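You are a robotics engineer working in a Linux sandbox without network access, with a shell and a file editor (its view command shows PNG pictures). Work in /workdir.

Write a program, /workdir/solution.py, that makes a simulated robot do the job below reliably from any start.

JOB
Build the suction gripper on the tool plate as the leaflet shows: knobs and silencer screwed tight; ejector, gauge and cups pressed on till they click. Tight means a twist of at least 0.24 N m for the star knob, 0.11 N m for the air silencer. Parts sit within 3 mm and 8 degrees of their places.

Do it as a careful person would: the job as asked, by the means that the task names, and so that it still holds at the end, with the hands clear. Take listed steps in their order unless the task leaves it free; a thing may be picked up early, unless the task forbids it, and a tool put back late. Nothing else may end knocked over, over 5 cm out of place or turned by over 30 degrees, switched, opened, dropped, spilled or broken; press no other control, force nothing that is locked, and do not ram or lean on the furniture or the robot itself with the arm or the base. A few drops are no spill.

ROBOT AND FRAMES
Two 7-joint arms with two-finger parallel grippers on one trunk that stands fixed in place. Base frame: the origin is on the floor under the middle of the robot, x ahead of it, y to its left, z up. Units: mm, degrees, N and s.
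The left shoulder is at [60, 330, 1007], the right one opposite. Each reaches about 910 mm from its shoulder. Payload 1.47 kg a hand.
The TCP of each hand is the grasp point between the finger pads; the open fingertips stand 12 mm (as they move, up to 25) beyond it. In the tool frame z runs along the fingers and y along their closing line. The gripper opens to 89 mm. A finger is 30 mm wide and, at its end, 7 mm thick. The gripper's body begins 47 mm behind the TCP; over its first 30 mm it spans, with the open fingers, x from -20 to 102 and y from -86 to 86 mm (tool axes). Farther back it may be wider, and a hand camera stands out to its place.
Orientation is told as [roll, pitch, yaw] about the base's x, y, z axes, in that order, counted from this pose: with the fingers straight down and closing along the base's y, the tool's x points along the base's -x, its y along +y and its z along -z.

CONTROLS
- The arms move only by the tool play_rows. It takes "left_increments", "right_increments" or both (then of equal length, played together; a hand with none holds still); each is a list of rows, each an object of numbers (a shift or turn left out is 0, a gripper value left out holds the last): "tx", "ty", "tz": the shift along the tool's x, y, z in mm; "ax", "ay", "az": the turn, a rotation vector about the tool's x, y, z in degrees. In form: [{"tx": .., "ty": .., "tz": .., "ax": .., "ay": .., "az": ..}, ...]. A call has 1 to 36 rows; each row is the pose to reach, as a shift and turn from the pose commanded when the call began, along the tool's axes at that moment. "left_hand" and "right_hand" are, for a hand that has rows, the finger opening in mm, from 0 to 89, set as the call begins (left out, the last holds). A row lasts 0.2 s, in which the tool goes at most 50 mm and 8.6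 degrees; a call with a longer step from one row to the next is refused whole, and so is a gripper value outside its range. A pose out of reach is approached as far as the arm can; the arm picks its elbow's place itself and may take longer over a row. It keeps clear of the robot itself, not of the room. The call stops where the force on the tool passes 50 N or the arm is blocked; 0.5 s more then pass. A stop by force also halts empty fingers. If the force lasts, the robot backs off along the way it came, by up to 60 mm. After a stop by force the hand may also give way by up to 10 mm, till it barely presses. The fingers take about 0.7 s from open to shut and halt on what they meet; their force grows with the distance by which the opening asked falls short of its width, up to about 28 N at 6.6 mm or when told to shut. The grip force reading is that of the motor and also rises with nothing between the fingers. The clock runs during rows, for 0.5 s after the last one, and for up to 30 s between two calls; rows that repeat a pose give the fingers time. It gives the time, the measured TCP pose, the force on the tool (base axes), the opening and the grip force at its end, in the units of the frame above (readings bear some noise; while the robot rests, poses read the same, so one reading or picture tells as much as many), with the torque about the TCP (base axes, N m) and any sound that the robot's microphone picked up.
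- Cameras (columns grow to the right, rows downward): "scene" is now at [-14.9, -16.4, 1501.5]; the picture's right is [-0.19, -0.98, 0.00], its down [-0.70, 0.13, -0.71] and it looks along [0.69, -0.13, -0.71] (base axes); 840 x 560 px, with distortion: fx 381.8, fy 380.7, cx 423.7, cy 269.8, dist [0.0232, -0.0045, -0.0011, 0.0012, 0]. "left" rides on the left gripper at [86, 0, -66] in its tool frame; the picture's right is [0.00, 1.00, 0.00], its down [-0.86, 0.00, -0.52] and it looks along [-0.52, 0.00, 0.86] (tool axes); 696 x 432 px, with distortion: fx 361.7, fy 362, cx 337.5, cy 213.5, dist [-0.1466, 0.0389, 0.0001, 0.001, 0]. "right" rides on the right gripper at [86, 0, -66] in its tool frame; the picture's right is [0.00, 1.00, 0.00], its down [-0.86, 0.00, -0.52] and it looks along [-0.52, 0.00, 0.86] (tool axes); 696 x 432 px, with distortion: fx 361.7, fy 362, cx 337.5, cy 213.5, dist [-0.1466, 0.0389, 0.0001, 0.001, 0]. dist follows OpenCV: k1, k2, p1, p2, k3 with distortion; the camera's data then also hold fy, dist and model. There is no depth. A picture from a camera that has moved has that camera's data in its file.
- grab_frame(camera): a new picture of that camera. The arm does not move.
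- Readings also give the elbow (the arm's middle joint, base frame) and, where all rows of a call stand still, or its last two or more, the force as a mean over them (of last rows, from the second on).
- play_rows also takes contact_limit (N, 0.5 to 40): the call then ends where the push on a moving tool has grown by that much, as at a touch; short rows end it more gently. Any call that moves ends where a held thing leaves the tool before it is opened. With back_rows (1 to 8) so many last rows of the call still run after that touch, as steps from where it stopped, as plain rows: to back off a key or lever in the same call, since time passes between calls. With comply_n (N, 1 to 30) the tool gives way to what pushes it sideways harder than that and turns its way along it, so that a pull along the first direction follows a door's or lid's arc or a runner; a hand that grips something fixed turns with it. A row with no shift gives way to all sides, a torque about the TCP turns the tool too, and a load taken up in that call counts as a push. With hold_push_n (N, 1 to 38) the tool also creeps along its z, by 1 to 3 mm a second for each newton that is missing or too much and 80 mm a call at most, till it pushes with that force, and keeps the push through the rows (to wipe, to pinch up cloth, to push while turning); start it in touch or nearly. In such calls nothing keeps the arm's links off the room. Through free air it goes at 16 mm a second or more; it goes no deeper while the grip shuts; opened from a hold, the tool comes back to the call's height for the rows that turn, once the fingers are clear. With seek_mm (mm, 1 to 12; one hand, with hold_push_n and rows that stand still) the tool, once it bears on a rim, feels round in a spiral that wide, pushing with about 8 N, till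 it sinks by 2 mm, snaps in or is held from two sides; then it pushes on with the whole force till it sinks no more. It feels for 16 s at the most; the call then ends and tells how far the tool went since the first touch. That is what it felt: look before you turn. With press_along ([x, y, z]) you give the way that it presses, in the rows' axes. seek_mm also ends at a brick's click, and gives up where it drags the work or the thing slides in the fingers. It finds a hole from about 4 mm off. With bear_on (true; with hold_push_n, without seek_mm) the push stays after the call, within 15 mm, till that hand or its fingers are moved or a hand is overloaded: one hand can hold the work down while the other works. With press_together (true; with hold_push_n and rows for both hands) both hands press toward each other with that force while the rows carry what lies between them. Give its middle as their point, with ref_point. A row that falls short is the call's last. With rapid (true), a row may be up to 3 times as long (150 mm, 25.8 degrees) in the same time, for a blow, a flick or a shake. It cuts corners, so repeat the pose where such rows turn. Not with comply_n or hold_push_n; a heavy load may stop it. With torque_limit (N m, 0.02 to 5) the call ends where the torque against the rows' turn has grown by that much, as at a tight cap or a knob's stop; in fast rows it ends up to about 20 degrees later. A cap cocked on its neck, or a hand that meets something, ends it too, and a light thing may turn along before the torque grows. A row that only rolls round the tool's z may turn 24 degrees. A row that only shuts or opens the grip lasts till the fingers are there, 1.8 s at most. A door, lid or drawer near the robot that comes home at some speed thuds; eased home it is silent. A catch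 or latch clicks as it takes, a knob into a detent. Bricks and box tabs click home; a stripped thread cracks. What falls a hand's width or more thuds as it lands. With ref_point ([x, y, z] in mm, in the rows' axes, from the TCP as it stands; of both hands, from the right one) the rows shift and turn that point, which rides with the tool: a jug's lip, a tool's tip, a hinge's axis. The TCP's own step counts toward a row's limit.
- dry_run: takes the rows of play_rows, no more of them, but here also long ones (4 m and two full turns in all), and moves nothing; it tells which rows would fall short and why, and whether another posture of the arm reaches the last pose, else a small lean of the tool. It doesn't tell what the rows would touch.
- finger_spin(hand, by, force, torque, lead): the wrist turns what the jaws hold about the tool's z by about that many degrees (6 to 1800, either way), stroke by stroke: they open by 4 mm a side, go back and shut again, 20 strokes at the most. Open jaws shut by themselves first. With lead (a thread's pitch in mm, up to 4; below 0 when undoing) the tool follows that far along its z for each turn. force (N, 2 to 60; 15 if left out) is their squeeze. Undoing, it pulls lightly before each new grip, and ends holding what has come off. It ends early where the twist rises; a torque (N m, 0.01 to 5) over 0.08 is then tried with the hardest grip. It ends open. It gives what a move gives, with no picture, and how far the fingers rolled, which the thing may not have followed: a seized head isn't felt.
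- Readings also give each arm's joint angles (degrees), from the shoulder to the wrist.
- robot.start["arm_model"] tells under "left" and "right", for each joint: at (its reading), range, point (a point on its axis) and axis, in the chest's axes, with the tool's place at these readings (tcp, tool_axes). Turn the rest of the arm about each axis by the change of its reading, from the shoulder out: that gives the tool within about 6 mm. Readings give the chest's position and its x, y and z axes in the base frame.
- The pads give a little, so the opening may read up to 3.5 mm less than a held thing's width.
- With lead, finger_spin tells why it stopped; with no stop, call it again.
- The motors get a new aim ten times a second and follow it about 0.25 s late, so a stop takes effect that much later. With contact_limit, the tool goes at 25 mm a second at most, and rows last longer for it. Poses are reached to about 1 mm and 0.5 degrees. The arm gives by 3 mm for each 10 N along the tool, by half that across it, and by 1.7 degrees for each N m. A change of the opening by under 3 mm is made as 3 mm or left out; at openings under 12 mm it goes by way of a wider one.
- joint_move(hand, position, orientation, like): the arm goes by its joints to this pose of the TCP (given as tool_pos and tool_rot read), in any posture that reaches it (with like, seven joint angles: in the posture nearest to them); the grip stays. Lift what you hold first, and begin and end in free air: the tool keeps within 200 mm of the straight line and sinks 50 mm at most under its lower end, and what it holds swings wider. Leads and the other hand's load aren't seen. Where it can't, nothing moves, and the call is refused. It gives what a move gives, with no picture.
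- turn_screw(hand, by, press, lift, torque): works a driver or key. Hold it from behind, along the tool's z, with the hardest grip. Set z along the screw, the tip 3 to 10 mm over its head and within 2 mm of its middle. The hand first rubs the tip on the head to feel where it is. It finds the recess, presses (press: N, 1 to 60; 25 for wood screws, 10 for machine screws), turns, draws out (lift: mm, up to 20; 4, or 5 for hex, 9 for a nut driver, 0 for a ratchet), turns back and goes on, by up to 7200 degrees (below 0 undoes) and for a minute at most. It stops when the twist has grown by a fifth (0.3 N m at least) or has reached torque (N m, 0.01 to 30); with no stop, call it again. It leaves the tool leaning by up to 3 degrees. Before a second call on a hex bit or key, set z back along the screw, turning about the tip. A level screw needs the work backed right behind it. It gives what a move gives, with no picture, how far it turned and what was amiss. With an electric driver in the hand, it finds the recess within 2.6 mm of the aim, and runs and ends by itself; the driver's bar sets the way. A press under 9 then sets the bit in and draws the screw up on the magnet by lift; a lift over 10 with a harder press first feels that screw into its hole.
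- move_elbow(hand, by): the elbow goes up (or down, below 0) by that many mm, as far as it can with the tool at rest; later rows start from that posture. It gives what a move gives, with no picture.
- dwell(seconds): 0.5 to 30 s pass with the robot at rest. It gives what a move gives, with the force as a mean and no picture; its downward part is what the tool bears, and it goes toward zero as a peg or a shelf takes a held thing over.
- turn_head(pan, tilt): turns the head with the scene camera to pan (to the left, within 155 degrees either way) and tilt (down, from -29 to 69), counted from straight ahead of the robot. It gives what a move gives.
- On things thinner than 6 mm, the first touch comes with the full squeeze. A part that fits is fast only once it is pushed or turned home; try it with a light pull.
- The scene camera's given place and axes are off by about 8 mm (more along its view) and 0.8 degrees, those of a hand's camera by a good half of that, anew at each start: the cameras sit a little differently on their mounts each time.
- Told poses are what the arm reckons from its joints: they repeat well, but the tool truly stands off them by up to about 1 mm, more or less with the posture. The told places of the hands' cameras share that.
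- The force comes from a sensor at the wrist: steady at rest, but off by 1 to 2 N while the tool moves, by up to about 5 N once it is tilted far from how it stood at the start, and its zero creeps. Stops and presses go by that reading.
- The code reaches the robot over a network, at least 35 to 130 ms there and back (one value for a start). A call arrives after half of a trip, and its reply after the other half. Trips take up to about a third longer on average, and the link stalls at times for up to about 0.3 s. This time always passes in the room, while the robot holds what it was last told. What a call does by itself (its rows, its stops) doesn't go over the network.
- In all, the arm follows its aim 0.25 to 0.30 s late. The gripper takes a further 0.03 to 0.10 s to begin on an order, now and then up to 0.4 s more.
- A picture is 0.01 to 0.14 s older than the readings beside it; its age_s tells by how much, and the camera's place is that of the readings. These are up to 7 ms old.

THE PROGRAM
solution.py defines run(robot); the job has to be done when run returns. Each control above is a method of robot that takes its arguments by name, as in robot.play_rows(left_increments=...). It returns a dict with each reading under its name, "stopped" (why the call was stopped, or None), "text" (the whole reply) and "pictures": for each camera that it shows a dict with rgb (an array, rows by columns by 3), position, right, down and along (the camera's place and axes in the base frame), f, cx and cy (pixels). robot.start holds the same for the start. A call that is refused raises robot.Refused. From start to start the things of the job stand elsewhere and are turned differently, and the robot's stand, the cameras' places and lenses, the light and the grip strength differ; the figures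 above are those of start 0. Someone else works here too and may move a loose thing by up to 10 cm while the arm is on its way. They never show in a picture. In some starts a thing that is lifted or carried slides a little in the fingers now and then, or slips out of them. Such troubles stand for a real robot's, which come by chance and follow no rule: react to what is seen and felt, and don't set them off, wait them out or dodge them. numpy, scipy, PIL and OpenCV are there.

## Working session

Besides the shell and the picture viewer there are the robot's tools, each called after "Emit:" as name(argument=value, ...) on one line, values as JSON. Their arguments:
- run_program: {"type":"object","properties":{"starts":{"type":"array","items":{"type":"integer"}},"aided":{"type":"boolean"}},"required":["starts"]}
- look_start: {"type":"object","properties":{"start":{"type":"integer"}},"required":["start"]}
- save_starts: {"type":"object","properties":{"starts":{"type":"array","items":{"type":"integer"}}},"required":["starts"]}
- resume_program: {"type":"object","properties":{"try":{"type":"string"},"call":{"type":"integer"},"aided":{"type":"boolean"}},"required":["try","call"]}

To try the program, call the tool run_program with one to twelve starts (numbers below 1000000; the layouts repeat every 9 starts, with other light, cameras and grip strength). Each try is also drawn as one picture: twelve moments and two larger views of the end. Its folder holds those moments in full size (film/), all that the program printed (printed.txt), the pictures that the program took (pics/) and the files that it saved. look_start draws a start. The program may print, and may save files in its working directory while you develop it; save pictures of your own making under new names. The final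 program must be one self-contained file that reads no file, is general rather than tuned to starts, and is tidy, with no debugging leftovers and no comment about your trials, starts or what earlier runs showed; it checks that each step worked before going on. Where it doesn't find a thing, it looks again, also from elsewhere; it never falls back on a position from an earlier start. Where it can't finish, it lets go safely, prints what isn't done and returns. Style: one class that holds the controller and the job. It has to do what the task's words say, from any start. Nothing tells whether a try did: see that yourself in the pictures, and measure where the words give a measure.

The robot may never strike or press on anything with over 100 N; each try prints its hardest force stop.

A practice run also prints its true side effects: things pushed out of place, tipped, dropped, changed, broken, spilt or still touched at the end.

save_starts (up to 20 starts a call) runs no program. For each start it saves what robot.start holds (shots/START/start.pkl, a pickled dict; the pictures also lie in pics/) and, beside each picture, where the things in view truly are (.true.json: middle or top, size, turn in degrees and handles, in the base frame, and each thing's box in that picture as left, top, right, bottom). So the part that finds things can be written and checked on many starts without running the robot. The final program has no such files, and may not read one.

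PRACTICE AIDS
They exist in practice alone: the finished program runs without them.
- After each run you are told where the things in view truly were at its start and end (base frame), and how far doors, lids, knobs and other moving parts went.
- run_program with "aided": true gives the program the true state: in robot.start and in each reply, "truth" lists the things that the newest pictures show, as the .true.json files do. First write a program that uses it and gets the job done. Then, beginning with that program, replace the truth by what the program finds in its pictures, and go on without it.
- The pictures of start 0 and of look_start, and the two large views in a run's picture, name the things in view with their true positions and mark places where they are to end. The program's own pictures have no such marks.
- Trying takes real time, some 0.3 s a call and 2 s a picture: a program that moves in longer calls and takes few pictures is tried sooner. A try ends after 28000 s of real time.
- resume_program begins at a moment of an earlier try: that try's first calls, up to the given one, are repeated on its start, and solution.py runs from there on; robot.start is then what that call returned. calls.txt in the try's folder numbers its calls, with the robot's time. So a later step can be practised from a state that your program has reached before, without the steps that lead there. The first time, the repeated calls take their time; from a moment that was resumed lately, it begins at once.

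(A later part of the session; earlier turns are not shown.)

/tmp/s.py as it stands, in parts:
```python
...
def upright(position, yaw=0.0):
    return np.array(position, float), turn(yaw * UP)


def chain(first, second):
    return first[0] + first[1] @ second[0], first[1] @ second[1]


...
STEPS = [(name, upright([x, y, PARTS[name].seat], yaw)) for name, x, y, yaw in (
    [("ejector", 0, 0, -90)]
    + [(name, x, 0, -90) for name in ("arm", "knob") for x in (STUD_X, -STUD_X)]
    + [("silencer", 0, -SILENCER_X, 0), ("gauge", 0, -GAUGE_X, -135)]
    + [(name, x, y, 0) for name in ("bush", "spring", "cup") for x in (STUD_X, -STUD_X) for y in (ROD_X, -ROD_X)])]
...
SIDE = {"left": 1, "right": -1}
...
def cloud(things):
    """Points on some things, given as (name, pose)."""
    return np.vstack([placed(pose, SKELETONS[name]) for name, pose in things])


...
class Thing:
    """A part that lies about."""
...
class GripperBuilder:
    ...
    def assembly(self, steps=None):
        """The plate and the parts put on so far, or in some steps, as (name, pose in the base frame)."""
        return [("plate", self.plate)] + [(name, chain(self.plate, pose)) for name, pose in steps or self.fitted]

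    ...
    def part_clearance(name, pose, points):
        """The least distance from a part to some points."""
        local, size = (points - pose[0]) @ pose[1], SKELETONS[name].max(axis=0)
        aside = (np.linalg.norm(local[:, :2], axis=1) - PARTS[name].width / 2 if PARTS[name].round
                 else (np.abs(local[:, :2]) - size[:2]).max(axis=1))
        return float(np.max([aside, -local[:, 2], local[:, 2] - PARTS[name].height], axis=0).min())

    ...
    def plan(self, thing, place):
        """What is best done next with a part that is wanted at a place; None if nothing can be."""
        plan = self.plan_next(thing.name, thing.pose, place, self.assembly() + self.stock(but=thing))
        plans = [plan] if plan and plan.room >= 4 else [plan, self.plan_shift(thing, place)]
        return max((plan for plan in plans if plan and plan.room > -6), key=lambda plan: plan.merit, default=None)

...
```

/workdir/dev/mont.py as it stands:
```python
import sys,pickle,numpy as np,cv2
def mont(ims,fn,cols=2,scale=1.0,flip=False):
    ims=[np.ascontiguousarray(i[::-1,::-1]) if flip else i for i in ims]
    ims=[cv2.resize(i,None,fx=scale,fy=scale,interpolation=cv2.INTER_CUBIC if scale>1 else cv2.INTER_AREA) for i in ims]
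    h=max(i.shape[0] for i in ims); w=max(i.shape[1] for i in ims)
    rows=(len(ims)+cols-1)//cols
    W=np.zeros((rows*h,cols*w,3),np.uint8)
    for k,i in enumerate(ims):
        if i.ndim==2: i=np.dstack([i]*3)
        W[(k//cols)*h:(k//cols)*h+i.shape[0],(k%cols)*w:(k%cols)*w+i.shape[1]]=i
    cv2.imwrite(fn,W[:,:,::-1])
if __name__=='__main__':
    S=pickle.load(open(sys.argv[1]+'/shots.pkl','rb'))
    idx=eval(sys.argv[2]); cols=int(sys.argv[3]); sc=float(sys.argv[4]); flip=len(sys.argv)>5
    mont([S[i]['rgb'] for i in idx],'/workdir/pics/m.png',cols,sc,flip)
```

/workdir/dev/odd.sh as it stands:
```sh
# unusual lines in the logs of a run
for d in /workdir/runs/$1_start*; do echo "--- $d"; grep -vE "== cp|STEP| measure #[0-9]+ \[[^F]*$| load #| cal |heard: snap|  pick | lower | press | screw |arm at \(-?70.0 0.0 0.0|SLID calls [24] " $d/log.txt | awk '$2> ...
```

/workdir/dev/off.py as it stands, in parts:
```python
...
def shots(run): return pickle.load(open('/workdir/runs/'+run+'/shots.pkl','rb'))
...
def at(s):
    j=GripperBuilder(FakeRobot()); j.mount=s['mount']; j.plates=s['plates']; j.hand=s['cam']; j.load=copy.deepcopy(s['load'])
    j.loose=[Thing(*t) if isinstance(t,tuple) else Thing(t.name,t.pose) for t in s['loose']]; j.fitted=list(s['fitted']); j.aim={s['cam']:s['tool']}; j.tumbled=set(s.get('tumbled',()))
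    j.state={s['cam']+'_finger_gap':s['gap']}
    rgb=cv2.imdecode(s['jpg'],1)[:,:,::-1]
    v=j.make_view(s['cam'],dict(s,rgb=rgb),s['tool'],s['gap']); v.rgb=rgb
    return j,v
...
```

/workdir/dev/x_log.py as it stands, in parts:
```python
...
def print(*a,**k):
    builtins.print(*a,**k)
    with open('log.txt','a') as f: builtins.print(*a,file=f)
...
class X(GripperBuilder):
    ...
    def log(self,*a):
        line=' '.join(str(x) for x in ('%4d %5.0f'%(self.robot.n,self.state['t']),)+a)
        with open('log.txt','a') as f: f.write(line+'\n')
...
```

Emit:
run_program(starts=[72,73,74,75,76,77,78,79,80,81,82,83])

```text
start 72: the program ran to its end; ended at 1539 s after 905 calls; force stops 0; side effects: none; picture: runs/036_start72/film.png
truly, at the start (base frame, mm): cup arm middle [673.0, 124.0, 778.0], turned 30.0 degrees; guide bush middle [611.0, -167.0, 748.0], turned 86.0 degrees; coil spring middle [611.0, -103.0, 753.0], turned 106.0 degrees; guide bush middle [550.0, -178.0, 748.0], turned 103.0 degrees; coil spring middle [530.0, -226.0, 753.0], turned 95.0 degrees; cup arm middle [750.0, 246.0, 778.0], turned -3.0 degrees; guide bush middle [530.0, -300.0, 748.0], turned 67.0 degrees; coil spring middle [656.0, -265.0, 753.0], turned 64.0 degrees; guide bush middle [550.0, -356.0, 748.0], turned 119.0 degrees; coil spring middle [749.0, -297.0, 753.0], turned 80.0 degrees; star knob middle [532.0, 306.0, 751.0], turned 61.0 degrees; suction cup middle [739.0, -249.0, 760.0], turned 88.0 degrees; suction cup middle [587.0, -254.0, 760.0], turned 85.0 degrees; star knob middle [544.0, 389.0, 751.0], turned 120.0 degrees; suction cup middle [700.0, -155.0, 760.0], turned 114.0 degrees; suction cup middle [719.0, -365.0, 760.0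], turned 117.0 degrees
truly, at the end (base frame, mm): cup arm middle [780.0, -19.0, 823.0], turned -90.0 degrees; guide bush middle [640.0, -117.0, 814.0], turned 57.0 degrees; coil spring middle [639.0, 77.0, 835.0], turned 116.0 degrees; guide bush middle [640.0, 77.0, 814.0], turned 153.0 degrees; coil spring middle [781.0, 78.0, 835.0], turned 125.0 degrees; cup arm middle [640.0, -20.0, 823.0], turned -90.0 degrees; guide bush middle [780.0, -117.0, 814.0], turned 87.0 degrees; coil spring middle [780.0, -116.0, 835.0], turned 84.0 degrees; guide bush middle [781.0, 78.0, 814.0], turned 149.0 degrees; coil spring middle [641.0, -116.0, 835.0], turned 19.0 degrees; star knob middle [640.0, -20.0, 812.0], turned 21.0 degrees; suction cup middle [640.0, 77.0, 868.0], turned 118.0 degrees; suction cup middle [780.0, 78.0, 868.0], turned 106.0 degrees; star knob middle [780.0, -20.0, 812.0], turned 80.0 degrees; suction cup middle [640.0, -117.0, 868.0], turned 63.0 degrees; suction cup middle [780.0, -116.0, 868.0], turned 138.0 degrees
The suction gripper is built.

start 73: the program ran to its end; ended at 1604 s after 940 calls; force stops 0; side effects: none; picture: runs/036_start73/film.png
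truly, at the start (base frame, mm): cup arm middle [674.0, 128.0, 778.0], turned -29.0 degrees; guide bush middle [638.0, -148.0, 748.0], turned 60.0 degrees; coil spring middle [638.0, -204.0, 753.0], turned 57.0 degrees; guide bush middle [525.0, -154.0, 748.0], turned 55.0 degrees; coil spring middle [629.0, -289.0, 753.0], turned 124.0 degrees; cup arm middle [791.0, 247.0, 778.0], turned -3.0 degrees; guide bush middle [555.0, -216.0, 748.0], turned 66.0 degrees; coil spring middle [582.0, -286.0, 753.0], turned 59.0 degrees; guide bush middle [673.0, -405.0, 748.0], turned 111.0 degrees; coil spring middle [649.0, -334.0, 753.0], turned 53.0 degrees; star knob middle [578.0, 243.0, 751.0], turned 89.0 degrees; suction cup middle [717.0, -162.0, 760.0], turned 63.0 degrees; suction cup middle [735.0, -250.0, 760.0], turned 101.0 degrees; star knob middle [568.0, 319.0, 751.0], turned 109.0 degrees; suction cup middle [800.0, -220.0, 760.0], turned 90.0 degrees; suction cup middle [734.0, -355.0, 760.0], turned 100.0 degrees
truly, at the end (base frame, mm): cup arm middle [780.0, -19.0, 823.0], turned -90.0 degrees; guide bush middle [640.0, -117.0, 814.0], turned 0.0 degrees; coil spring middle [781.0, 77.0, 835.0], turned 76.0 degrees; guide bush middle [780.0, 78.0, 814.0], turned 65.0 degrees; coil spring middle [780.0, -116.0, 835.0], turned 144.0 degrees; cup arm middle [640.0, -20.0, 823.0], turned -90.0 degrees; guide bush middle [640.0, 77.0, 814.0], turned 96.0 degrees; coil spring middle [641.0, -117.0, 835.0], turned 79.0 degrees; guide bush middle [780.0, -116.0, 814.0], turned 127.0 degrees; coil spring middle [641.0, 77.0, 835.0], turned 83.0 degrees; star knob middle [780.0, -20.0, 812.0], turned 81.0 degrees; suction cup middle [640.0, -117.0, 868.0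], turned 23.0 degrees; suction cup middle [640.0, 77.0, 868.0], turned 132.0 degrees; star knob middle [640.0, -20.0, 812.0], turned 72.0 degrees; suction cup middle [780.0, 78.0, 868.0], turned 109.0 degrees; suction cup middle [780.0, -116.0, 868.0], turned 121.0 degrees
Trouble: a part slipped out of the fingers.
The suction gripper is built.

start 74: the program ran to its end; ended at 1550 s after 901 calls; force stops 0; side effects: none; picture: runs/036_start74/film.png
truly, at the start (base frame, mm): cup arm middle [671.0, 156.0, 778.0], turned 14.0 degrees; guide bush middle [527.0, -222.0, 748.0], turned 58.0 degrees; coil spring middle [693.0, -228.0, 753.0], turned 82.0 degrees; guide bush middle [694.0, -169.0, 748.0], turned 74.0 degrees; coil spring middle [623.0, -261.0, 753.0], turned 111.0 degrees; cup arm middle [666.0, 237.0, 778.0], turned 2.0 degrees; guide bush middle [571.0, -281.0, 748.0], turned 111.0 degrees; coil spring middle [522.0, -304.0, 753.0], turned 69.0 degrees; guide bush middle [578.0, -388.0, 748.0], turned 58.0 degrees; coil spring middle [753.0, -376.0, 753.0], turned 102.0 degrees; star knob middle [626.0, 320.0, 751.0], turned 74.0 degrees; suction cup middle [591.0, -127.0, 760.0], turned 127.0 degrees; suction cup middle [730.0, -290.0, 760.0], turned 100.0 degrees; star knob middle [542.0, 355.0, 751.0], turned 79.0 degrees; suction cup middle [780.0, -210.0, 760.0], turned 112.0 degrees; suction cup middle [824.0, -325.0, 760.0], turned 72.0 degrees
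truly, at the end (base frame, mm): cup arm middle [780.0, -19.0, 823.0], turned -90.0 degrees; guide bush middle [780.0, 77.0, 814.0], turned 78.0 degrees; coil spring middle [780.0, 77.0, 835.0], turned 103.0 degrees; guide bush middle [641.0, -117.0, 814.0], turned 34.0 degrees; coil spring middle [781.0, -116.0, 835.0], turned 111.0 degrees; cup arm middle [640.0, -20.0, 823.0], turned -90.0 degrees; guide bush middle [641.0, 77.0, 814.0], turned 141.0 degrees; coil spring middle [641.0, 77.0, 835.0], turned 99.0 degrees; guide bush middle [781.0, -116.0, 814.0], turned 89.0 degrees; coil spring middle [641.0, -116.0, 835.0], turned 123.0 degrees; star knob middle [640.0, -20.0, 812.0], turned 32.0 degrees; suction cup middle [640.0, 77.0, 868.0], turned 158.0 degrees; suction cup middle [780.0, -116.0, 868.0], turned 120.0 degrees; star knob middle [780.0, -20.0, 812.0], turned 55.0 degrees; suction cup middle [640.0, -117.0, 868.0], turned 73.0 degrees; suction cup middle [780.0, 78.0, 868.0], turned 103.0 degrees
The suction gripper is built.

start 75: the program ran to its end; ended at 1616 s after 915 calls; force stops 0; side effects: none; picture: runs/036_start75/film.png
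truly, at the start (base frame, mm): cup arm middle [702.0, 125.0, 778.0], turned 12.0 degrees; guide bush middle [535.0, -188.0, 748.0], turned 98.0 degrees; coil spring middle [676.0, -184.0, 753.0], turned 75.0 degrees; guide bush middle [588.0, -189.0, 748.0], turned 64.0 degrees; coil spring middle [532.0, -236.0, 753.0], turned 113.0 degrees; cup arm middle [736.0, 249.0, 778.0], turned 9.0 degrees; guide bush middle [513.0, -282.0, 748.0], turned 71.0 degrees; coil spring middle [564.0, -301.0, 753.0], turned 117.0 degrees; guide bush middle [678.0, -453.0, 748.0], turned 68.0 degrees; coil spring middle [519.0, -382.0, 753.0], turned 54.0 degrees; star knob middle [544.0, 235.0, 751.0], turned 56.0 degrees; suction cup middle [735.0, -236.0, 760.0], turned 92.0 degrees; suction cup middle [704.0, -334.0, 760.0], turned 87.0 degrees; star knob middle [564.0, 421.0, 751.0], turned 114.0 degrees; suction cup middle [738.0, -155.0, 760.0], turned 64.0 degrees; suction cup middle [787.0, -345.0, 760.0], turned 97.0 degrees
truly, at the end (base frame, mm): cup arm middle [780.0, -20.0, 823.0], turned -90.0 degrees; guide bush middle [640.0, -117.0, 814.0], turned 108.0 degrees; coil spring middle [640.0, -117.0, 835.0], turned 65.0 degrees; guide bush middle [641.0, 77.0, 814.0], turned 94.0 degrees; coil spring middle [780.0, 78.0, 835.0], turned 134.0 degrees; cup arm middle [640.0, -20.0, 823.0], turned -90.0 degrees; guide bush middle [781.0, -117.0, 814.0], turned 82.0 degrees; coil spring middle [781.0, -116.0, 835.0], turned 137.0 degrees; guide bush middle [779.0, 77.0, 814.0], turned 107.0 degrees; coil spring middle [640.0, 78.0, 835.0], turned 95.0 degrees; star knob middle [640.0, -20.0, 812.0], turned 54.0 degrees; suction cup middle [639.0, -117.0, 868.0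], turned 102.0 degrees; suction cup middle [780.0, 77.0, 868.0], turned 116.0 degrees; star knob middle [780.0, -20.0, 812.0], turned 78.0 degrees; suction cup middle [641.0, 77.0, 868.0], turned 113.0 degrees; suction cup middle [781.0, -117.0, 868.0], turned 118.0 degrees
The suction gripper is built.

start 76: the program ran to its end; ended at 1649 s after 959 calls; force stops 0; side effects: none; picture: runs/036_start76/film.png
truly, at the start (base frame, mm): cup arm middle [732.0, 144.0, 778.0], turned -4.0 degrees; guide bush middle [625.0, -95.0, 748.0], turned 120.0 degrees; coil spring middle [621.0, -211.0, 753.0], turned 121.0 degrees; guide bush middle [593.0, -146.0, 748.0], turned 100.0 degrees; coil spring middle [555.0, -143.0, 753.0], turned 67.0 degrees; cup arm middle [828.0, 246.0, 778.0], turned 5.0 degrees; guide bush middle [512.0, -328.0, 748.0], turned 95.0 degrees; coil spring middle [648.0, -319.0, 753.0], turned 74.0 degrees; guide bush middle [597.0, -286.0, 748.0], turned 106.0 degrees; coil spring middle [599.0, -353.0, 753.0], turned 64.0 degrees; star knob middle [594.0, 269.0, 751.0], turned 121.0 degrees; suction cup middle [698.0, -154.0, 760.0], turned 94.0 degrees; suction cup middle [697.0, -255.0, 760.0], turned 80.0 degrees; star knob middle [521.0, 332.0, 751.0], turned 87.0 degrees; suction cup middle [786.0, -200.0, 760.0], turned 91.0 degrees; suction cup middle [740.0, -359.0, 760.0], turned 77.0 degrees
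truly, at the end (base frame, mm): cup arm middle [780.0, -20.0, 823.0], turned -90.0 degrees; guide bush middle [780.0, -117.0, 814.0], turned 70.0 degrees; coil spring middle [640.0, 77.0, 835.0], turned 140.0 degrees; guide bush middle [640.0, -117.0, 814.0], turned 121.0 degrees; coil spring middle [781.0, 78.0, 835.0], turned 77.0 degrees; cup arm middle [640.0, -20.0, 823.0], turned -90.0 degrees; guide bush middle [780.0, 77.0, 814.0], turned 124.0 degrees; coil spring middle [780.0, -116.0, 835.0], turned 94.0 degrees; guide bush middle [641.0, 77.0, 814.0], turned 145.0 degrees; coil spring middle [640.0, -117.0, 835.0], turned 84.0 degrees; star knob middle [780.0, -20.0, 812.0], turned 112.0 degrees; suction cup middle [640.0, 77.0, 868.0], turned 124.0 degrees; suction cup middle [780.0, -117.0, 868.0], turned 90.0 degrees; star knob middle [640.0, -20.0, 812.0], turned 47.0 degrees; suction cup middle [640.0, -117.0, 868.0], turned 52.0 degrees; suction cup middle [780.0, 77.0, 868.0], turned 108.0 degrees
The suction gripper is built.

start 77: the program ran to its end; ended at 1646 s after 949 calls; force stops 0; side effects: none; picture: runs/036_start77/film.png
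truly, at the start (base frame, mm): cup arm middle [674.0, 141.0, 778.0], turned 17.0 degrees; guide bush middle [585.0, -191.0, 748.0], turned 103.0 degrees; coil spring middle [563.0, -114.0, 753.0], turned 82.0 degrees; guide bush middle [573.0, -273.0, 748.0], turned 56.0 degrees; coil spring middle [743.0, -263.0, 753.0], turned 54.0 degrees; cup arm middle [681.0, 245.0, 778.0], turned -4.0 degrees; guide bush middle [530.0, -284.0, 748.0], turned 58.0 degrees; coil spring middle [629.0, -267.0, 753.0], turned 100.0 degrees; guide bush middle [571.0, -378.0, 748.0], turned 96.0 degrees; coil spring middle [631.0, -429.0, 753.0], turned 93.0 degrees; star knob middle [544.0, 335.0, 751.0], turned 95.0 degrees; suction cup middle [712.0, -161.0, 760.0], turned 108.0 degrees; suction cup middle [690.0, -347.0, 760.0], turned 93.0 degrees; star knob middle [576.0, 396.0, 751.0], turned 74.0 degrees; suction cup middle [817.0, -121.0, 760.0], turned 107.0 degrees; suction cup middle [765.0, -359.0, 760.0], turned 61.0 degrees
truly, at the end (base frame, mm): cup arm middle [780.0, -20.0, 823.0], turned -90.0 degrees; guide bush middle [641.0, -117.0, 814.0], turned 113.0 degrees; coil spring middle [781.0, -116.0, 835.0], turned 82.0 degrees; guide bush middle [779.0, 77.0, 814.0], turned 76.0 degrees; coil spring middle [641.0, -116.0, 835.0], turned 64.0 degrees; cup arm middle [640.0, -20.0, 823.0], turned -90.0 degrees; guide bush middle [781.0, -117.0, 814.0], turned 68.0 degrees; coil spring middle [640.0, 78.0, 835.0], turned 120.0 degrees; guide bush middle [639.0, 77.0, 814.0], turned 146.0 degrees; coil spring middle [780.0, 78.0, 835.0], turned 123.0 degrees; star knob middle [780.0, -20.0, 812.0], turned 81.0 degrees; suction cup middle [641.0, -117.0,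 868.0], turned 68.0 degrees; suction cup middle [779.0, 77.0, 868.0], turned 123.0 degrees; star knob middle [640.0, -20.0, 812.0], turned 46.0 degrees; suction cup middle [781.0, -117.0, 868.0], turned 97.0 degrees; suction cup middle [640.0, 77.0, 868.0], turned 100.0 degrees
The suction gripper is built.

start 78: the program ran to its end; ended at 1680 s after 967 calls; force stops 0; side effects: none; picture: runs/036_start78/film.png
truly, at the start (base frame, mm): cup arm middle [638.0, 132.0, 778.0], turned -10.0 degrees; guide bush middle [599.0, -76.0, 748.0], turned 63.0 degrees; coil spring middle [531.0, -65.0, 753.0], turned 50.0 degrees; guide bush middle [653.0, -142.0, 748.0], turned 79.0 degrees; coil spring middle [549.0, -166.0, 753.0], turned 88.0 degrees; cup arm middle [731.0, 219.0, 778.0], turned 1.0 degrees; guide bush middle [584.0, -204.0, 748.0], turned 116.0 degrees; coil spring middle [702.0, -203.0, 753.0], turned 84.0 degrees; guide bush middle [539.0, -372.0, 748.0], turned 72.0 degrees; coil spring middle [555.0, -278.0, 753.0], turned 118.0 degrees; star knob middle [533.0, 296.0, 751.0], turned 118.0 degrees; suction cup middle [715.0, -147.0, 760.0], turned 103.0 degrees; suction cup middle [701.0, -258.0, 760.0], turned 90.0 degrees; star knob middle [716.0, 285.0, 751.0], turned 77.0 degrees; suction cup middle [804.0, -239.0, 760.0], turned 107.0 degrees; suction cup middle [743.0, -343.0, 760.0], turned 70.0 degrees
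truly, at the end (base frame, mm): cup arm middle [780.0, -20.0, 823.0], turned -90.0 degrees; guide bush middle [640.0, 77.0, 814.0], turned 110.0 degrees; coil spring middle [781.0, 78.0, 835.0], turned 40.0 degrees; guide bush middle [640.0, -117.0, 814.0], turned -1.0 degrees; coil spring middle [780.0, -117.0, 835.0], turned 89.0 degrees; cup arm middle [640.0, -20.0, 823.0], turned -90.0 degrees; guide bush middle [780.0, -117.0, 814.0], turned 106.0 degrees; coil spring middle [639.0, -116.0, 835.0], turned 114.0 degrees; guide bush middle [781.0, 77.0, 814.0], turned 102.0 degrees; coil spring middle [640.0, 78.0, 835.0], turned 128.0 degrees; star knob middle [640.0, -20.0, 812.0], turned 104.0 degrees; suction cup middle [780.0, 77.0, 868.0], turned 123.0 degrees; suction cup middle [640.0, 77.0, 868.0], turned 119.0 degrees; star knob middle [780.0, -20.0, 812.0], turned 52.0 degrees; suction cup middle [780.0, -117.0, 868.0], turned 118.0 degrees; suction cup middle [640.0, -117.0, 868.0], turned 90.0 degrees
The suction gripper is built.

start 79: the program ran to its end; ended at 1512 s after 932 calls; force stops 0; side effects: none; picture: runs/036_start79/film.png
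truly, at the start (base frame, mm): cup arm middle [719.0, 122.0, 778.0], turned 18.0 degrees; guide bush middle [638.0, -168.0, 748.0], turned 74.0 degrees; coil spring middle [725.0, -136.0, 753.0], turned 92.0 degrees; guide bush middle [570.0, -157.0, 748.0], turned 74.0 degrees; coil spring middle [602.0, -255.0, 753.0], turned 76.0 degrees; cup arm middle [696.0, 241.0, 778.0], turned 2.0 degrees; guide bush middle [525.0, -281.0, 748.0], turned 100.0 degrees; coil spring middle [575.0, -205.0, 753.0], turned 118.0 degrees; guide bush middle [561.0, -352.0, 748.0], turned 80.0 degrees; coil spring middle [568.0, -310.0, 753.0], turned 59.0 degrees; star knob middle [598.0, 329.0, 751.0], turned 74.0 degrees; suction cup middle [705.0, -203.0, 760.0], turned 91.0 degrees; suction cup middle [687.0, -273.0, 760.0], turned 80.0 degrees; star knob middle [584.0, 390.0, 751.0], turned 106.0 degrees; suction cup middle [773.0, -221.0, 760.0], turned 92.0 degrees; suction cup middle [701.0, -368.0, 760.0], turned 116.0 degrees
truly, at the end (base frame, mm): cup arm middle [780.0, -20.0, 823.0], turned -90.0 degrees; guide bush middle [640.0, -116.0, 814.0], turned 54.0 degrees; coil spring middle [640.0, -116.0, 835.0], turned 52.0 degrees; guide bush middle [780.0, 78.0, 814.0], turned 83.0 degrees; coil spring middle [780.0, -117.0, 835.0], turned 86.0 degrees; cup arm middle [640.0, -19.0, 823.0], turned -90.0 degrees; guide bush middle [780.0, -116.0, 814.0], turned 109.0 degrees; coil spring middle [640.0, 78.0, 835.0], turned 128.0 degrees; guide bush middle [640.0, 78.0, 814.0], turned 110.0 degrees; coil spring middle [781.0, 78.0, 835.0], turned 78.0 degrees; star knob middle [640.0, -20.0, 812.0], turned 45.0 degrees; suction cup middle [640.0, -116.0, 868.0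], turned 91.0 degrees; suction cup middle [640.0, 78.0, 868.0], turned 119.0 degrees; star knob middle [780.0, -20.0, 812.0], turned 78.0 degrees; suction cup middle [780.0, 77.0, 868.0], turned 111.0 degrees; suction cup middle [780.0, -117.0, 868.0], turned 136.0 degrees
The suction gripper is built.

start 80: the program ran to its end; ended at 1636 s after 952 calls; force stops 0; side effects: none; picture: runs/036_start80/film.png
truly, at the start (base frame, mm): cup arm middle [686.0, 136.0, 778.0], turned 16.0 degrees; guide bush middle [543.0, -136.0, 748.0], turned 80.0 degrees; coil spring middle [643.0, -145.0, 753.0], turned 80.0 degrees; guide bush middle [558.0, -273.0, 748.0], turned 108.0 degrees; coil spring middle [522.0, -223.0, 753.0], turned 57.0 degrees; cup arm middle [701.0, 243.0, 778.0], turned 2.0 degrees; guide bush middle [520.0, -269.0, 748.0], turned 82.0 degrees; coil spring middle [648.0, -326.0, 753.0], turned 86.0 degrees; guide bush middle [686.0, -364.0, 748.0], turned 101.0 degrees; coil spring middle [564.0, -337.0, 753.0], turned 75.0 degrees; star knob middle [525.0, 259.0, 751.0], turned 69.0 degrees; suction cup middle [744.0, -144.0, 760.0], turned 82.0 degrees; suction cup middle [584.0, -196.0, 760.0], turned 78.0 degrees; star knob middle [580.0, 396.0, 751.0], turned 84.0 degrees; suction cup middle [690.0, -251.0, 760.0], turned 108.0 degrees; suction cup middle [785.0, -309.0, 760.0], turned 56.0 degrees
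truly, at the end (base frame, mm): cup arm middle [780.0, -20.0, 823.0], turned -90.0 degrees; guide bush middle [780.0, 78.0, 814.0], turned 90.0 degrees; coil spring middle [641.0, -117.0, 835.0], turned 21.0 degrees; guide bush middle [640.0, -117.0, 814.0], turned 26.0 degrees; coil spring middle [640.0, 78.0, 835.0], turned 67.0 degrees; cup arm middle [640.0, -20.0, 823.0], turned -90.0 degrees; guide bush middle [640.0, 77.0, 814.0], turned 112.0 degrees; coil spring middle [780.0, 78.0, 835.0], turned 116.0 degrees; guide bush middle [780.0, -116.0, 814.0], turned 141.0 degrees; coil spring middle [781.0, -116.0, 835.0], turned 95.0 degrees; star knob middle [640.0, -20.0, 812.0], turned 47.0 degrees; suction cup middle [640.0, 77.0, 868.0], turned 99.0 degrees; suction cup middle [640.0, -117.0, 868.0], turned 88.0 degrees; star knob middle [780.0, -20.0, 812.0], turned 51.0 degrees; suction cup middle [781.0, -117.0, 868.0], turned 119.0 degrees; suction cup middle [780.0, 77.0, 868.0], turned 86.0 degrees
The suction gripper is built.

start 81: the program ran to its end; ended at 1598 s after 914 calls; force stops 0; side effects: none; picture: runs/036_start81/film.png
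truly, at the start (base frame, mm): cup arm middle [673.0, 124.0, 778.0], turned 30.0 degrees; guide bush middle [611.0, -167.0, 748.0], turned 86.0 degrees; coil spring middle [611.0, -103.0, 753.0], turned 106.0 degrees; guide bush middle [550.0, -178.0, 748.0], turned 103.0 degrees; coil spring middle [530.0, -226.0, 753.0], turned 95.0 degrees; cup arm middle [750.0, 246.0, 778.0], turned -3.0 degrees; guide bush middle [530.0, -300.0, 748.0], turned 67.0 degrees; coil spring middle [656.0, -265.0, 753.0], turned 64.0 degrees; guide bush middle [550.0, -356.0, 748.0], turned 119.0 degrees; coil spring middle [749.0, -297.0, 753.0], turned 80.0 degrees; star knob middle [532.0, 306.0, 751.0], turned 61.0 degrees; suction cup middle [739.0, -249.0, 760.0], turned 88.0 degrees; suction cup middle [587.0, -254.0, 760.0], turned 85.0 degrees; star knob middle [544.0, 389.0, 751.0], turned 120.0 degrees; suction cup middle [700.0, -155.0, 760.0], turned 114.0 degrees; suction cup middle [719.0, -365.0, 760.0], turned 117.0 degrees
truly, at the end (base frame, mm): cup arm middle [780.0, -20.0, 823.0], turned -90.0 degrees; guide bush middle [640.0, -117.0, 814.0], turned 56.0 degrees; coil spring middle [640.0, -116.0, 835.0], turned 106.0 degrees; guide bush middle [640.0, 77.0, 814.0], turned 152.0 degrees; coil spring middle [781.0, 78.0, 835.0], turned 125.0 degrees; cup arm middle [640.0, -20.0, 823.0], turned -90.0 degrees; guide bush middle [780.0, -117.0, 814.0], turned 87.0 degrees; coil spring middle [780.0, -116.0, 835.0], turned 74.0 degrees; guide bush middle [780.0, 77.0, 814.0], turned 148.0 degrees; coil spring middle [640.0, 77.0, 835.0], turned 9.0 degrees; star knob middle [640.0, -20.0, 812.0], turned 7.0 degrees; suction cup middle [640.0, 77.0, 868.0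], turned 119.0 degrees; suction cup middle [780.0, 77.0, 868.0], turned 105.0 degrees; star knob middle [780.0, -20.0, 812.0], turned 77.0 degrees; suction cup middle [640.0, -117.0, 868.0], turned 64.0 degrees; suction cup middle [780.0, -117.0, 868.0], turned 139.0 degrees
The suction gripper is built.

start 82: the program ran to its end; ended at 1625 s after 913 calls; force stops 0; side effects: none; picture: runs/036_start82/film.png
truly, at the start (base frame, mm): cup arm middle [674.0, 128.0, 778.0], turned -29.0 degrees; guide bush middle [638.0, -148.0, 748.0], turned 60.0 degrees; coil spring middle [638.0, -204.0, 753.0], turned 57.0 degrees; guide bush middle [525.0, -154.0, 748.0], turned 55.0 degrees; coil spring middle [629.0, -289.0, 753.0], turned 124.0 degrees; cup arm middle [791.0, 247.0, 778.0], turned -3.0 degrees; guide bush middle [555.0, -216.0, 748.0], turned 66.0 degrees; coil spring middle [582.0, -286.0, 753.0], turned 59.0 degrees; guide bush middle [673.0, -405.0, 748.0], turned 111.0 degrees; coil spring middle [649.0, -334.0, 753.0], turned 53.0 degrees; star knob middle [578.0, 243.0, 751.0], turned 89.0 degrees; suction cup middle [717.0, -162.0, 760.0], turned 63.0 degrees; suction cup middle [735.0, -250.0, 760.0], turned 101.0 degrees; star knob middle [568.0, 319.0, 751.0], turned 109.0 degrees; suction cup middle [800.0, -220.0, 760.0], turned 90.0 degrees; suction cup middle [734.0, -355.0, 760.0], turned 100.0 degrees
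truly, at the end (base frame, mm): cup arm middle [780.0, -20.0, 823.0], turned -90.0 degrees; guide bush middle [640.0, -117.0, 814.0], turned 0.0 degrees; coil spring middle [663.0, -108.0, 753.0], turned 58.0 degrees; guide bush middle [780.0, 77.0, 814.0], turned 65.0 degrees; coil spring middle [780.0, 77.0, 835.0], turned 144.0 degrees; cup arm middle [640.0, -20.0, 823.0], turned -90.0 degrees; guide bush middle [780.0, -117.0, 814.0], turned 76.0 degrees; coil spring middle [639.0, 77.0, 835.0], turned 79.0 degrees; guide bush middle [640.0, 77.0, 814.0], turned 164.0 degrees; coil spring middle [780.0, -116.0, 835.0], turned 62.0 degrees; star knob middle [780.0, -20.0, 812.0], turned 77.0 degrees; suction cup middle [717.0, -162.0, 760.0], turned 63.0 degrees; suction cup middle [735.0, -250.0, 760.0], turned 101.0 degrees; star knob middle [640.0, -20.0, 812.0], turned 79.0 degrees; suction cup middle [800.0, -220.0, 760.0], turned 90.0 degrees; suction cup middle [734.0, -355.0, 760.0], turned 100.0 degrees
Stopped: no spring was found that could be picked up. Not put on: 1 x spring, 4 x cup

start 83: the program ran to its end; ended at 1446 s after 891 calls; force stops 0; side effects: none; picture: runs/036_start83/film.png
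truly, at the start (base frame, mm): cup arm middle [671.0, 156.0, 778.0], turned 14.0 degrees; guide bush middle [527.0, -222.0, 748.0], turned 58.0 degrees; coil spring middle [693.0, -228.0, 753.0], turned 82.0 degrees; guide bush middle [694.0, -169.0, 748.0], turned 74.0 degrees; coil spring middle [623.0, -261.0, 753.0], turned 111.0 degrees; cup arm middle [666.0, 237.0, 778.0], turned 2.0 degrees; guide bush middle [571.0, -281.0, 748.0], turned 111.0 degrees; coil spring middle [522.0, -304.0, 753.0], turned 69.0 degrees; guide bush middle [578.0, -388.0, 748.0], turned 58.0 degrees; coil spring middle [753.0, -376.0, 753.0], turned 102.0 degrees; star knob middle [626.0, 320.0, 751.0], turned 74.0 degrees; suction cup middle [591.0, -127.0, 760.0], turned 127.0 degrees; suction cup middle [730.0, -290.0, 760.0], turned 100.0 degrees; star knob middle [542.0, 355.0, 751.0], turned 79.0 degrees; suction cup middle [780.0, -210.0, 760.0], turned 112.0 degrees; suction cup middle [824.0, -325.0, 760.0], turned 72.0 degrees
truly, at the end (base frame, mm): cup arm middle [780.0, -20.0, 823.0], turned -90.0 degrees; guide bush middle [780.0, 77.0, 814.0], turned 78.0 degrees; coil spring middle [780.0, 77.0, 835.0], turned 93.0 degrees; guide bush middle [640.0, -117.0, 814.0], turned 34.0 degrees; coil spring middle [780.0, -116.0, 835.0], turned 111.0 degrees; cup arm middle [640.0, -20.0, 823.0], turned -90.0 degrees; guide bush middle [640.0, 78.0, 814.0], turned 140.0 degrees; coil spring middle [640.0, 78.0, 835.0], turned 99.0 degrees; guide bush middle [780.0, -117.0, 814.0], turned 89.0 degrees; coil spring middle [640.0, -116.0, 835.0], turned 122.0 degrees; star knob middle [640.0, -20.0, 812.0], turned 48.0 degrees; suction cup middle [640.0, 77.0, 868.0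], turned 158.0 degrees; suction cup middle [780.0, -117.0, 868.0], turned 120.0 degrees; star knob middle [780.0, -20.0, 812.0], turned 53.0 degrees; suction cup middle [640.0, -117.0, 868.0], turned 73.0 degrees; suction cup middle [780.0, 77.0, 868.0], turned 103.0 degrees
The suction gripper is built.
```

```bash
cd /workdir; sh dev/odd.sh 036 | grep -vE "route: tried|SWING.*by run|FAILED hd|SWING.*by work|felt after|grasp True|set down|SHIFT cup|notice #2[0-9] .*\+cup|is built|MISPRED" | cut -c1-200 | head -70; awk '/STEP 12 /,0' runs/036_start82/log.txt | cut -c1-200 | tail -50
```

```text
--- /workdir/runs/036_start72
 905  1539 END real 1486 cpu 37
--- /workdir/runs/036_start73
  65    90   notice #22 2.2s +bush[ 525 -156] missing {}
 178   259    ! ['stopped in row 5 (left hand): the held thing left the tool; the commanded pose is now the measured one'] [729.5 232.  807.4] by travel travel
Trouble: a part slipped out of the fingers.
 183   264   notice #38 2.5s +arm[793 248] missing {}
 940  1604 END real 1525 cpu 48
--- /workdir/runs/036_start74
 901  1550 END real 1497 cpu 36
--- /workdir/runs/036_start75
  42    62   notice #15 2.0s +knob[563 421] +ejector[702 392] missing {}
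 915  1616 END real 1546 cpu 37
--- /workdir/runs/036_start76
 112   163   SHIFT bush (625.3 -94.3 738.9 y0 t0) right hd 60 tilt 45 room 3.8 slant #24
 134   199   notice #26 0.2s +bush[ 543 -231] missing {}
 959  1649 END real 1575 cpu 42
--- /workdir/runs/036_start77
  42    61   notice #15 1.8s +knob[577 397] missing {}
 546  1087   notice #49 0.1s +gauge[774 308] -gauge[756 397] missing {}
 547  1089   PICK FAILED None 43.5
 949  1646 END real 1588 cpu 36
--- /workdir/runs/036_start78
  23    33    SWING right [  63   35  -61   82 -132  -49  150] [ -3 -14   0 137   3  26  -4] [ 600.   -64.2 1000.3] [ 559.7 -349.8 1010.2] None by travel
  47    63   notice #14 1.8s +silencer[894 312] +knob[715 286] +arm[637 132] +arm[731 220] +ejector[661 366] missing {'knob': 1, 'gauge': 1}
  50    68   notice #15 2.0s +gauge[725 396] +knob[531 296] missing {}
  63    87   notice #18 1.1s -ejector[661 366] missing {'ejector': 1}
  64    89   PICK FAILED None 36.9
  67    94   notice #19 1.9s +ejector[672 444] missing {}
 967  1680 END real 1599 cpu 43
--- /workdir/runs/036_start79
 932  1512 END real 1474 cpu 36
--- /workdir/runs/036_start80
 624  1188    grasp False gap 28.1
 625  1189   PICK FAILED None 28.1
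 660  1236   notice #62 0.3s +bush[ 607 -244] -bush[ 558 -273] missing {}
 952  1636 END real 1577 cpu 41
--- /workdir/runs/036_start81
 914  1598 END real 1544 cpu 41
--- /workdir/runs/036_start82
 659  1250   notice #67 0.1s -spring[ 641 -205] missing {'spring': 1}
 660  1251   PICK FAILED None 26.3
 687  1279   notice #75 0.2s +spring[ 663 -109] missing {}
 826  1479   notice #103 0.2s +spring[662 -91 793]t90 missing {}
 831  1492   notice #104 0.1s -cup[ 717 -159] -spring[662 -91 793]t90 missing {'spring': 1, 'cup': 1}
 837  1504   notice #106 1.1s +cup[ 735 -353] +cup[ 718 -162] +cup[ 800 -221] -cup[ 732 -337] -cup[ 791 -208] missing {'spring': 1}
 857  1525   notice #112 0.2s +spring[662 -90 793]t90 missing {'spring': 1}
 863  1532   notice #114 0.1s -spring[662 -90 793]t90 missing {'spring': 1}
 877  1558    SWING left [ 150    3 -133  144    8  -17   -3] [ -2 -14   0 137   3  26  -5] [600.  180.  999.7] [ 560.3  349.9 1010.2] None by travel
 888  1580   notice #120 1.0s +cup[ 737 -364]t62 +cup[ 798 -229]t62 -cup[ 733 -354] -cup[ 800 -215] missing {'spring': 1}
 891  1585   notice #121 0.8s +cup[ 800 -219] -cup[ 798 -229]t62 missing {'spring': 1}
 897  1594   notice #123 0.8s +cup[ 735 -355] -cup[ 735 -367]t62 missing {'spring': 1}
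Stopped: no spring was found that could be picked up. Not put on: 1 x spring, 4 x cup
 913  1625 END real 1516 cpu 77
--- /workdir/runs/036_start83
 891  1446 END real 1419 cpu 34
 714  1318 STEP 12 spring [ 70. -97.  37.]
 717  1324   pick spring (651.0 -336.0 744.5 y0 t0) right hd 0 tilt 40 room 25.2  #80
 728  1336    load #82 [-0.  -0.9 -0. ] bias 0.0 sup 0.95/38 gap 16.6 
 731  1340    load #83 [ 0. -0.  0.] bias 0.0 sup 0.97/38 gap 16.6 
 731  1340    measure #83 [-0.2  0.6  0. ] -0.3  hd 10
 737  1350      lower [ 0.8 -0.3  1.1] F [-0.6 -1.4  3.2] gap 16.6
 739  1353 == cp 13 real 1218 cpu 32
 739  1353 STEP 13 spring [-70.  97.  37.]
 742  1358   pick spring (584.7 -286.8 744.5 y0 t0) right hd 0 tilt 40 room 77.9  #84
 753  1370    load #86 [ 0.3 -0.8  0. ] bias 0.0 sup 0.92/38 gap 16.6 
 756  1376    load #87 [0.1 0.1 0. ] bias 0.0 sup 0.95/38 gap 16.6 
 756  1376    measure #87 [-0.9  1.3  0. ] -0.0  hd 20
 762  1384      lower [ 0.4  0.3 38.5] F [-1.  -1.5  0.5] gap 16.6
 764  1386      lower [ 2.6  0.3 38.7] F [-0.3 -1.1 -0.2] gap 16.6
 766  1390      lower [ 1.3  1.9 38.8] F [-0.3 -1.  -0.6] gap 16.6
 768  1393      lower [-0.8  1.1 38.6] F [-0.5 -1.1 -0.6] gap 16.6
 770  1398      lower [-0.  -1.9  0.3] F [ 0.4 -1.4  0.1] gap 16.6
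 772  1401 == cp 14 real 1260 cpu 34
 772  1401 STEP 14 spring [-70. -97.  37.]
 773  1401    route: tried 2 dry 1 strain 0.7 0.2s [ 74  38 -41 102  34  11  -4] -> [ 53 -23 -53 135 -34  31  22] 
 795  1428    route: tried 3 dry 1 strain 0.9 0.1s [ 72  11 -70 122  20  22 -11] -> [ 55 -25 -51 141 -46  28  38] 
 810  1447    route: tried 12 dry 1 strain 2.1 0.3s [ 58 -41 -71 136 -54  36  19] -> [ 113  -43 -111   95  -52   40   17] 
 813  1450    route: tried 15 dry 1 strain 2.0 1.4s [ 112  -44 -110   95  -53   41   18] -> [118 -89 -94 101 -50  42 -51] 
 816  1456    route: tried 25 dry 1 strain 4.2 3.4s [117 -88 -95 101 -49  42 -52] -> [ 145  -24 -103  138 -114   51  127] 
 819  1465    route: tried 10 dry 1 strain 2.4 1.2s [ 144  -27 -101  138 -114   55  126] -> [ 128  -83 -100   93  -73   25  -12] 
 826  1479   notice #103 0.2s +spring[662 -91 793]t90 missing {}
 829  1484    route: tried 25 dry 1 strain 3.1 3.2s [ 76 -47 -67 132 -64  50  41] -> [ 164  -62 -107   69  -58   85  -32] 
 831  1492   notice #104 0.1s -cup[ 717 -159] -spring[662 -91 793]t90 missing {'spring': 1, 'cup': 1}
 832  1492    route: tried 25 dry 1 strain 2.5 3.5s [ 164  -62 -107   69  -58   86  -32] -> [129 -41 -99 118 -74  37  49] 
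 835  1500    route: tried 5 dry 1 strain 2.5 0.4s [129 -42 -98 118 -75  39  50] -> [ 132  -49 -107   90  -68   50   39] 
 837  1504   notice #106 1.1s +cup[ 735 -353] +cup[ 718 -162] +cup[ 800 -221] -cup[ 732 -337] -cup[ 791 -208] missing {'spring': 1}
 857  1525   notice #112 0.2s +spring[662 -90 793]t90 missing {'spring': 1}
 863  1532   notice #114 0.1s -spring[662 -90 793]t90 missing {'spring': 1}
 868  1539    MISPREDICTED [ 36  31 -54  98  50  37 -41] [ 126  -29 -129  101  -31   30   10]
 870  1539    route: tried 25 dry 1 strain 2.1 1.7s [ 126  -29 -129  101  -31   30   10] -> [ 122  -80 -101  103  -40   32  -54] 
 873  1545    route: tried 25 dry 1 strain 5.2 3.3s [ 122  -80 -101  103  -39   32  -54] -> [ 175  -17 -130  132 -107   45  130] 
 877  1558    SWING left [ 150    3 -133  144    8  -17   -3] [ -2 -14   0 137   3  26  -5] [600.  180.  999.7] [ 560.3  349.9 1010.2] None by travel
 878  1558    route: tried 2 dry 1 strain 1.9 0.1s [ -2 -14   0 137   3  26  -5] -> [  33   11   10  132 -104   36  133] 
 881  1564    route: tried 2 dry 1 strain 0.6 0.2s [  33   11   10  131 -104   36  134] -> [-40  60  59  99 -27   4 -35] 
 884  1569    route: tried 2 dry 1 strain 0.6 0.1s [-40  60  59  99 -28   4 -34] -> [-50 -20  46 136  32  30 -26] 
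 886  1574    route: tried 25 dry 1 strain 3.1 3.0s [ 75 -45 -66 132 -63  49  41] -> [ 152  -36 -112   98  -66   52   64] 
 888  1580   notice #120 1.0s +cup[ 737 -364]t62 +cup[ 798 -229]t62 -cup[ 733 -354] -cup[ 800 -215] missing {'spring': 1}
 889  1580    route: tried 5 dry 1 strain 3.1 0.5s [ 152  -37 -111   98  -68   53   65] -> [ 152  -51 -116   76  -67   53   44] 
 891  1585   notice #121 0.8s +cup[ 800 -219] -cup[ 798 -229]t62 missing {'spring': 1}
 897  1594   notice #123 0.8s +cup[ 735 -355] -cup[ 735 -367]t62 missing {'spring': 1}
 901  1598    route: tried 15 dry 1 strain 2.0 1.5s [109 -58 -95  94 -71  53  24] -> [118 -96 -89 100 -59  48 -47] 
 904  1603    route: tried 25 dry 1 strain 3.9 3.9s [117 -96 -90 100 -59  47 -47] -> [ 138  -74  -88  143 -133   91  105] 
 907  1612    route: tried 10 dry 1 strain 2.4 1.3s [ 138  -76  -88  143 -134   93  104] -> [127 -88 -96  93 -80  30 -11] 
Stopped: no spring was found that could be picked up. Not put on: 1 x spring, 4 x cup
 913  1625 END real 1516 cpu 77
```

View /workdir/runs/036_start82/film.png

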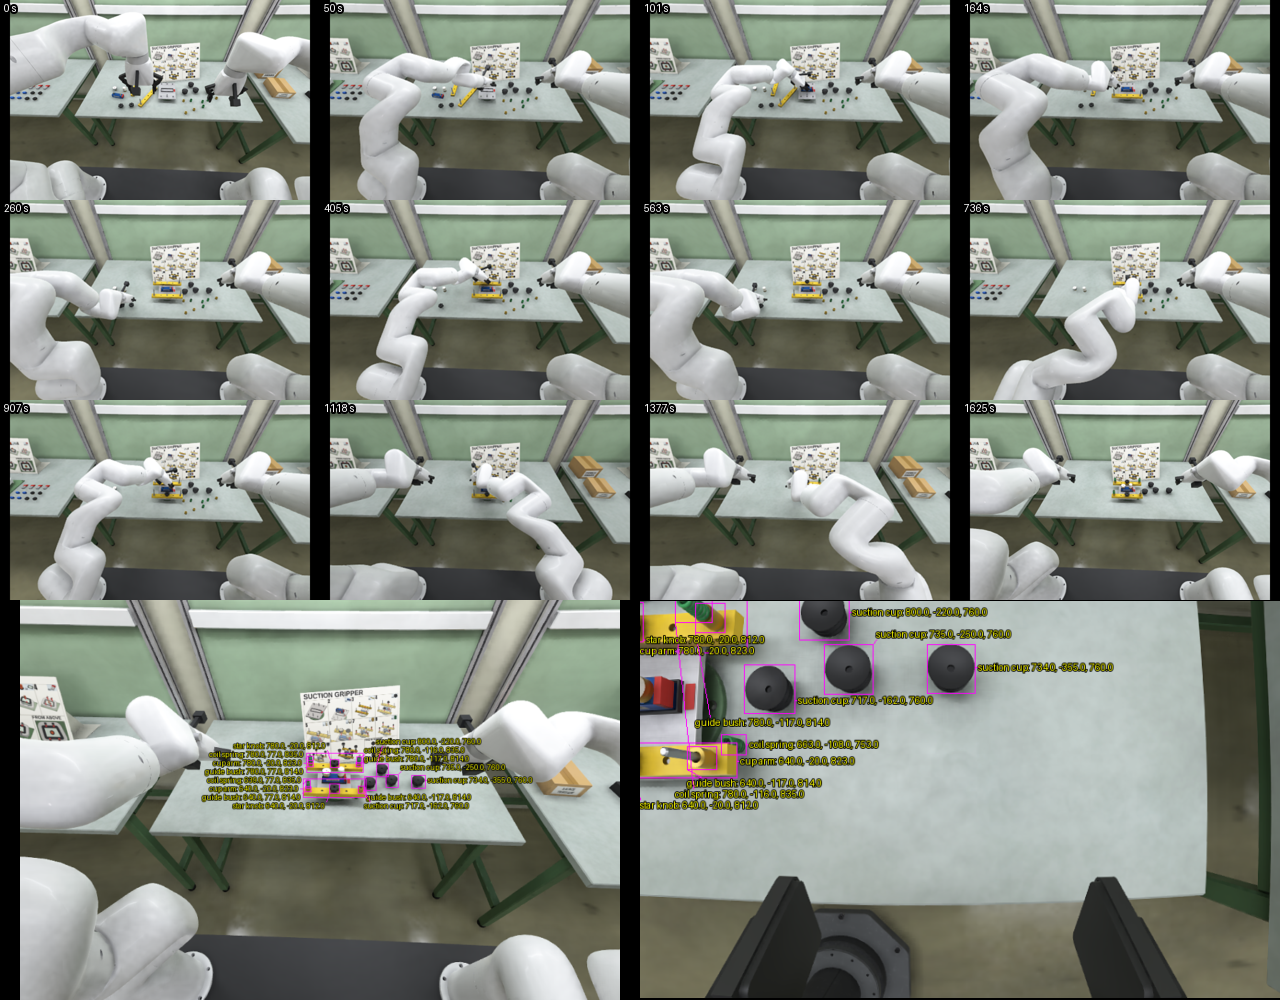

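```bash
cd /workdir; python3 - <<'E'
import glob,re,numpy as np
seen=set()
for f in sorted(glob.glob('runs/0[23]*_start*/log.txt')):
    L=open(f).read().split('\n'); start=f.split('start')[1].split('/')[0]
    if any('slipped' in l for l in L) and False: continue
    for k,l in enumerate(L):
        if 'PICK FAILED' in l or re.search(r'notice.* -\w+\[',l):
            ctx=L[max(0,k-4):k+40]
            pick=[x for x in L[:k+1] if re.search(r'  (pick|SHIFT) ',x)]
            m=re.search(r' -(\w+)\[ *(-?\d+) +(-?\d+)\](?!t)',l)
            if not m: continue
            name=m.group(1); a=np.array([int(m.group(2)),int(m.group(3))])
            for x in L[k:k+60]:
                if 'slipped' in x or 'set down' in x: break
                m2=re.search(r'\+'+name+r'\[ *(-?\d+) +(-?\d+)\](?!t)',x)
                if m2:
                    b=np.array([int(m2.group(1)),int(m2.group(2))]); d=np.linalg.norm(a-b)
                    if 15<d<110 and (start,name) not in seen: seen.add((start,name)); print(f[5:-8],name,a,b,round(d))
                    break
E
cd dev; cat > t59.py <<'E'
from off import *
from multiprocessing import Pool
S=shots('036_start82'); s=S[90]
def one(a):
    name,x,y=a
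    j,v=at(s); j.plates={h:upright([710,-20,785]) for h in SIDE}
    k=max(i for i,(n,_) in enumerate(STEPS) if n==name); j.fitted=list(STEPS[:k]); j.hand='right'
    t=Thing(name,upright([x,y,740])); j.loose=[t]
    if j.part_clearance(name,t.pose,cloud(j.assembly()))<1 or np.hypot(x-710,y+20)<70: return '  '
    p=j.plan(t,chain(j.plate,STEPS[k][1]))
    return ' #' if p is None else ' -' if p.room<-2 else ' o' if p.room<1 else ' s' if p.purpose=='shift' else ' .'
if __name__=='__main__':
  with Pool(2) as P:
    for name in sys.argv[1:]:
        ys=range(-50,-231,-12) if name in('bush','spring','cup') else range(10,191,12)
        print(name,list(ys)[0],'..',list(ys)[-1])
        for x in range(848,560,-16): print(x,''.join(P.map(one,[(name,x,y) for y in ys])))
E
time python3 t59.py spring cup
```

```text
023_start7 ejector [687 340] [644 380] 59
023_start8 knob [581 396] [623 430] 54
025_start1 ejector [670 367] [636 316] 61
026_start0 knob [544 388] [575 437] 58
026_start1 knob [570 320] [618 405] 98
028_start6 bush [ 585 -203] [ 592 -269] 66
028_start7 knob [597 328] [597 381] 53
029_start10 bush [ 554 -216] [ 610 -174] 70
029_start12 silencer [764 337] [699 291] 80
029_start14 bush [ 573 -274] [ 585 -326] 53
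029_start15 silencer [895 312] [900 259] 53
030_start18 spring [ 748 -296] [ 690 -300] 58
030_start19 knob [568 319] [635 312] 67
030_start27 bush [ 550 -354] [ 600 -326] 57
030_start29 gauge [676 431] [677 485] 54
031_start23 knob [543 335] [530 383] 50
031_start34 ejector [688 340] [683 400] 60
031_start35 knob [581 397] [562 331] 69
032_start36 silencer [896 301] [908 376] 76
032_start39 spring [ 563 -303] [ 639 -303] 76
032_start42 ejector [661 365] [604 383] 60
032_start43 knob [584 389] [519 336] 84
032_start45 bush [ 550 -178] [ 535 -110] 70
032_start46 knob [567 318] [586 418] 102
032_start48 gauge [861 345] [811 287] 77
033_start50 knob [576 395] [625 424] 57
033_start60 bush [598 -77] [585  -1] 77
034_start62 silencer [819 296] [783 204] 99
034_start66 ejector [703 393] [792 423] 94
036_start77 gauge [756 397] [774 308] 91
036_start78 ejector [661 366] [672 444] 79
036_start80 bush [ 558 -273] [ 607 -244] 57
036_start82 spring [ 641 -205] [ 663 -109] 98
036_start82 cup [ 732 -337] [ 735 -353] 16
spring -50 .. -230
848  # # # # # # # o . . . . . . . .
832  # # # # # # - s s . . . . . . .
816  # # # # # # - s s . . . . . . .
800  # # # # # # o s . . . . . . . .
784  # # # # - o s s . . . . . . . .
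768    # # # - - s . . . . . . . . .
752        # - - s . . . . . . . . .
736          o s . . . . . . . . . .
720          o s . . . . . . . . . .
704          o . . . . . . . . . . .
688          - s s . . . . . . . . .
672        # # - s . . . . . . . . .
656      - - - - s . . . . . . . . .
640  - - - - - o s s . . . . . . . .
624  - - - - - o s . . . . . . . . .
608  . . . . . . . . . . . . . . . .
592  . . . . . . . . . . . . . . . .
576  . . . . . . . . . . . . . . . .
cup -50 .. -230
848  # # # # # # # # # # o . . . . .
832  # # # # # # # # # o s s s . . .
816            # # # # s s s . . . .
800            # # # s s s . . . . .
784            # # - s s s . . . . .
768            # # o s s s . . . . .
752            # - s s s . . . . . .
736            # - s s . . . . . . .
720            # - s s . . . . . . .
704            # - s s . . . . . . .
688            - - o . . . . . . . .
672            - - o . . . . . . . .
656            # - o . . . . . . . .
640            - o o . . . . . . . .
624            o o o . . . . . . . .
608            . . . . . . . . . . .
592  . . . . . . . . . . . . . . . .
576  . . . . . . . . . . . . . . . .
real	1m29.303s
user	2m19.152s
sys	0m1.803s
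```

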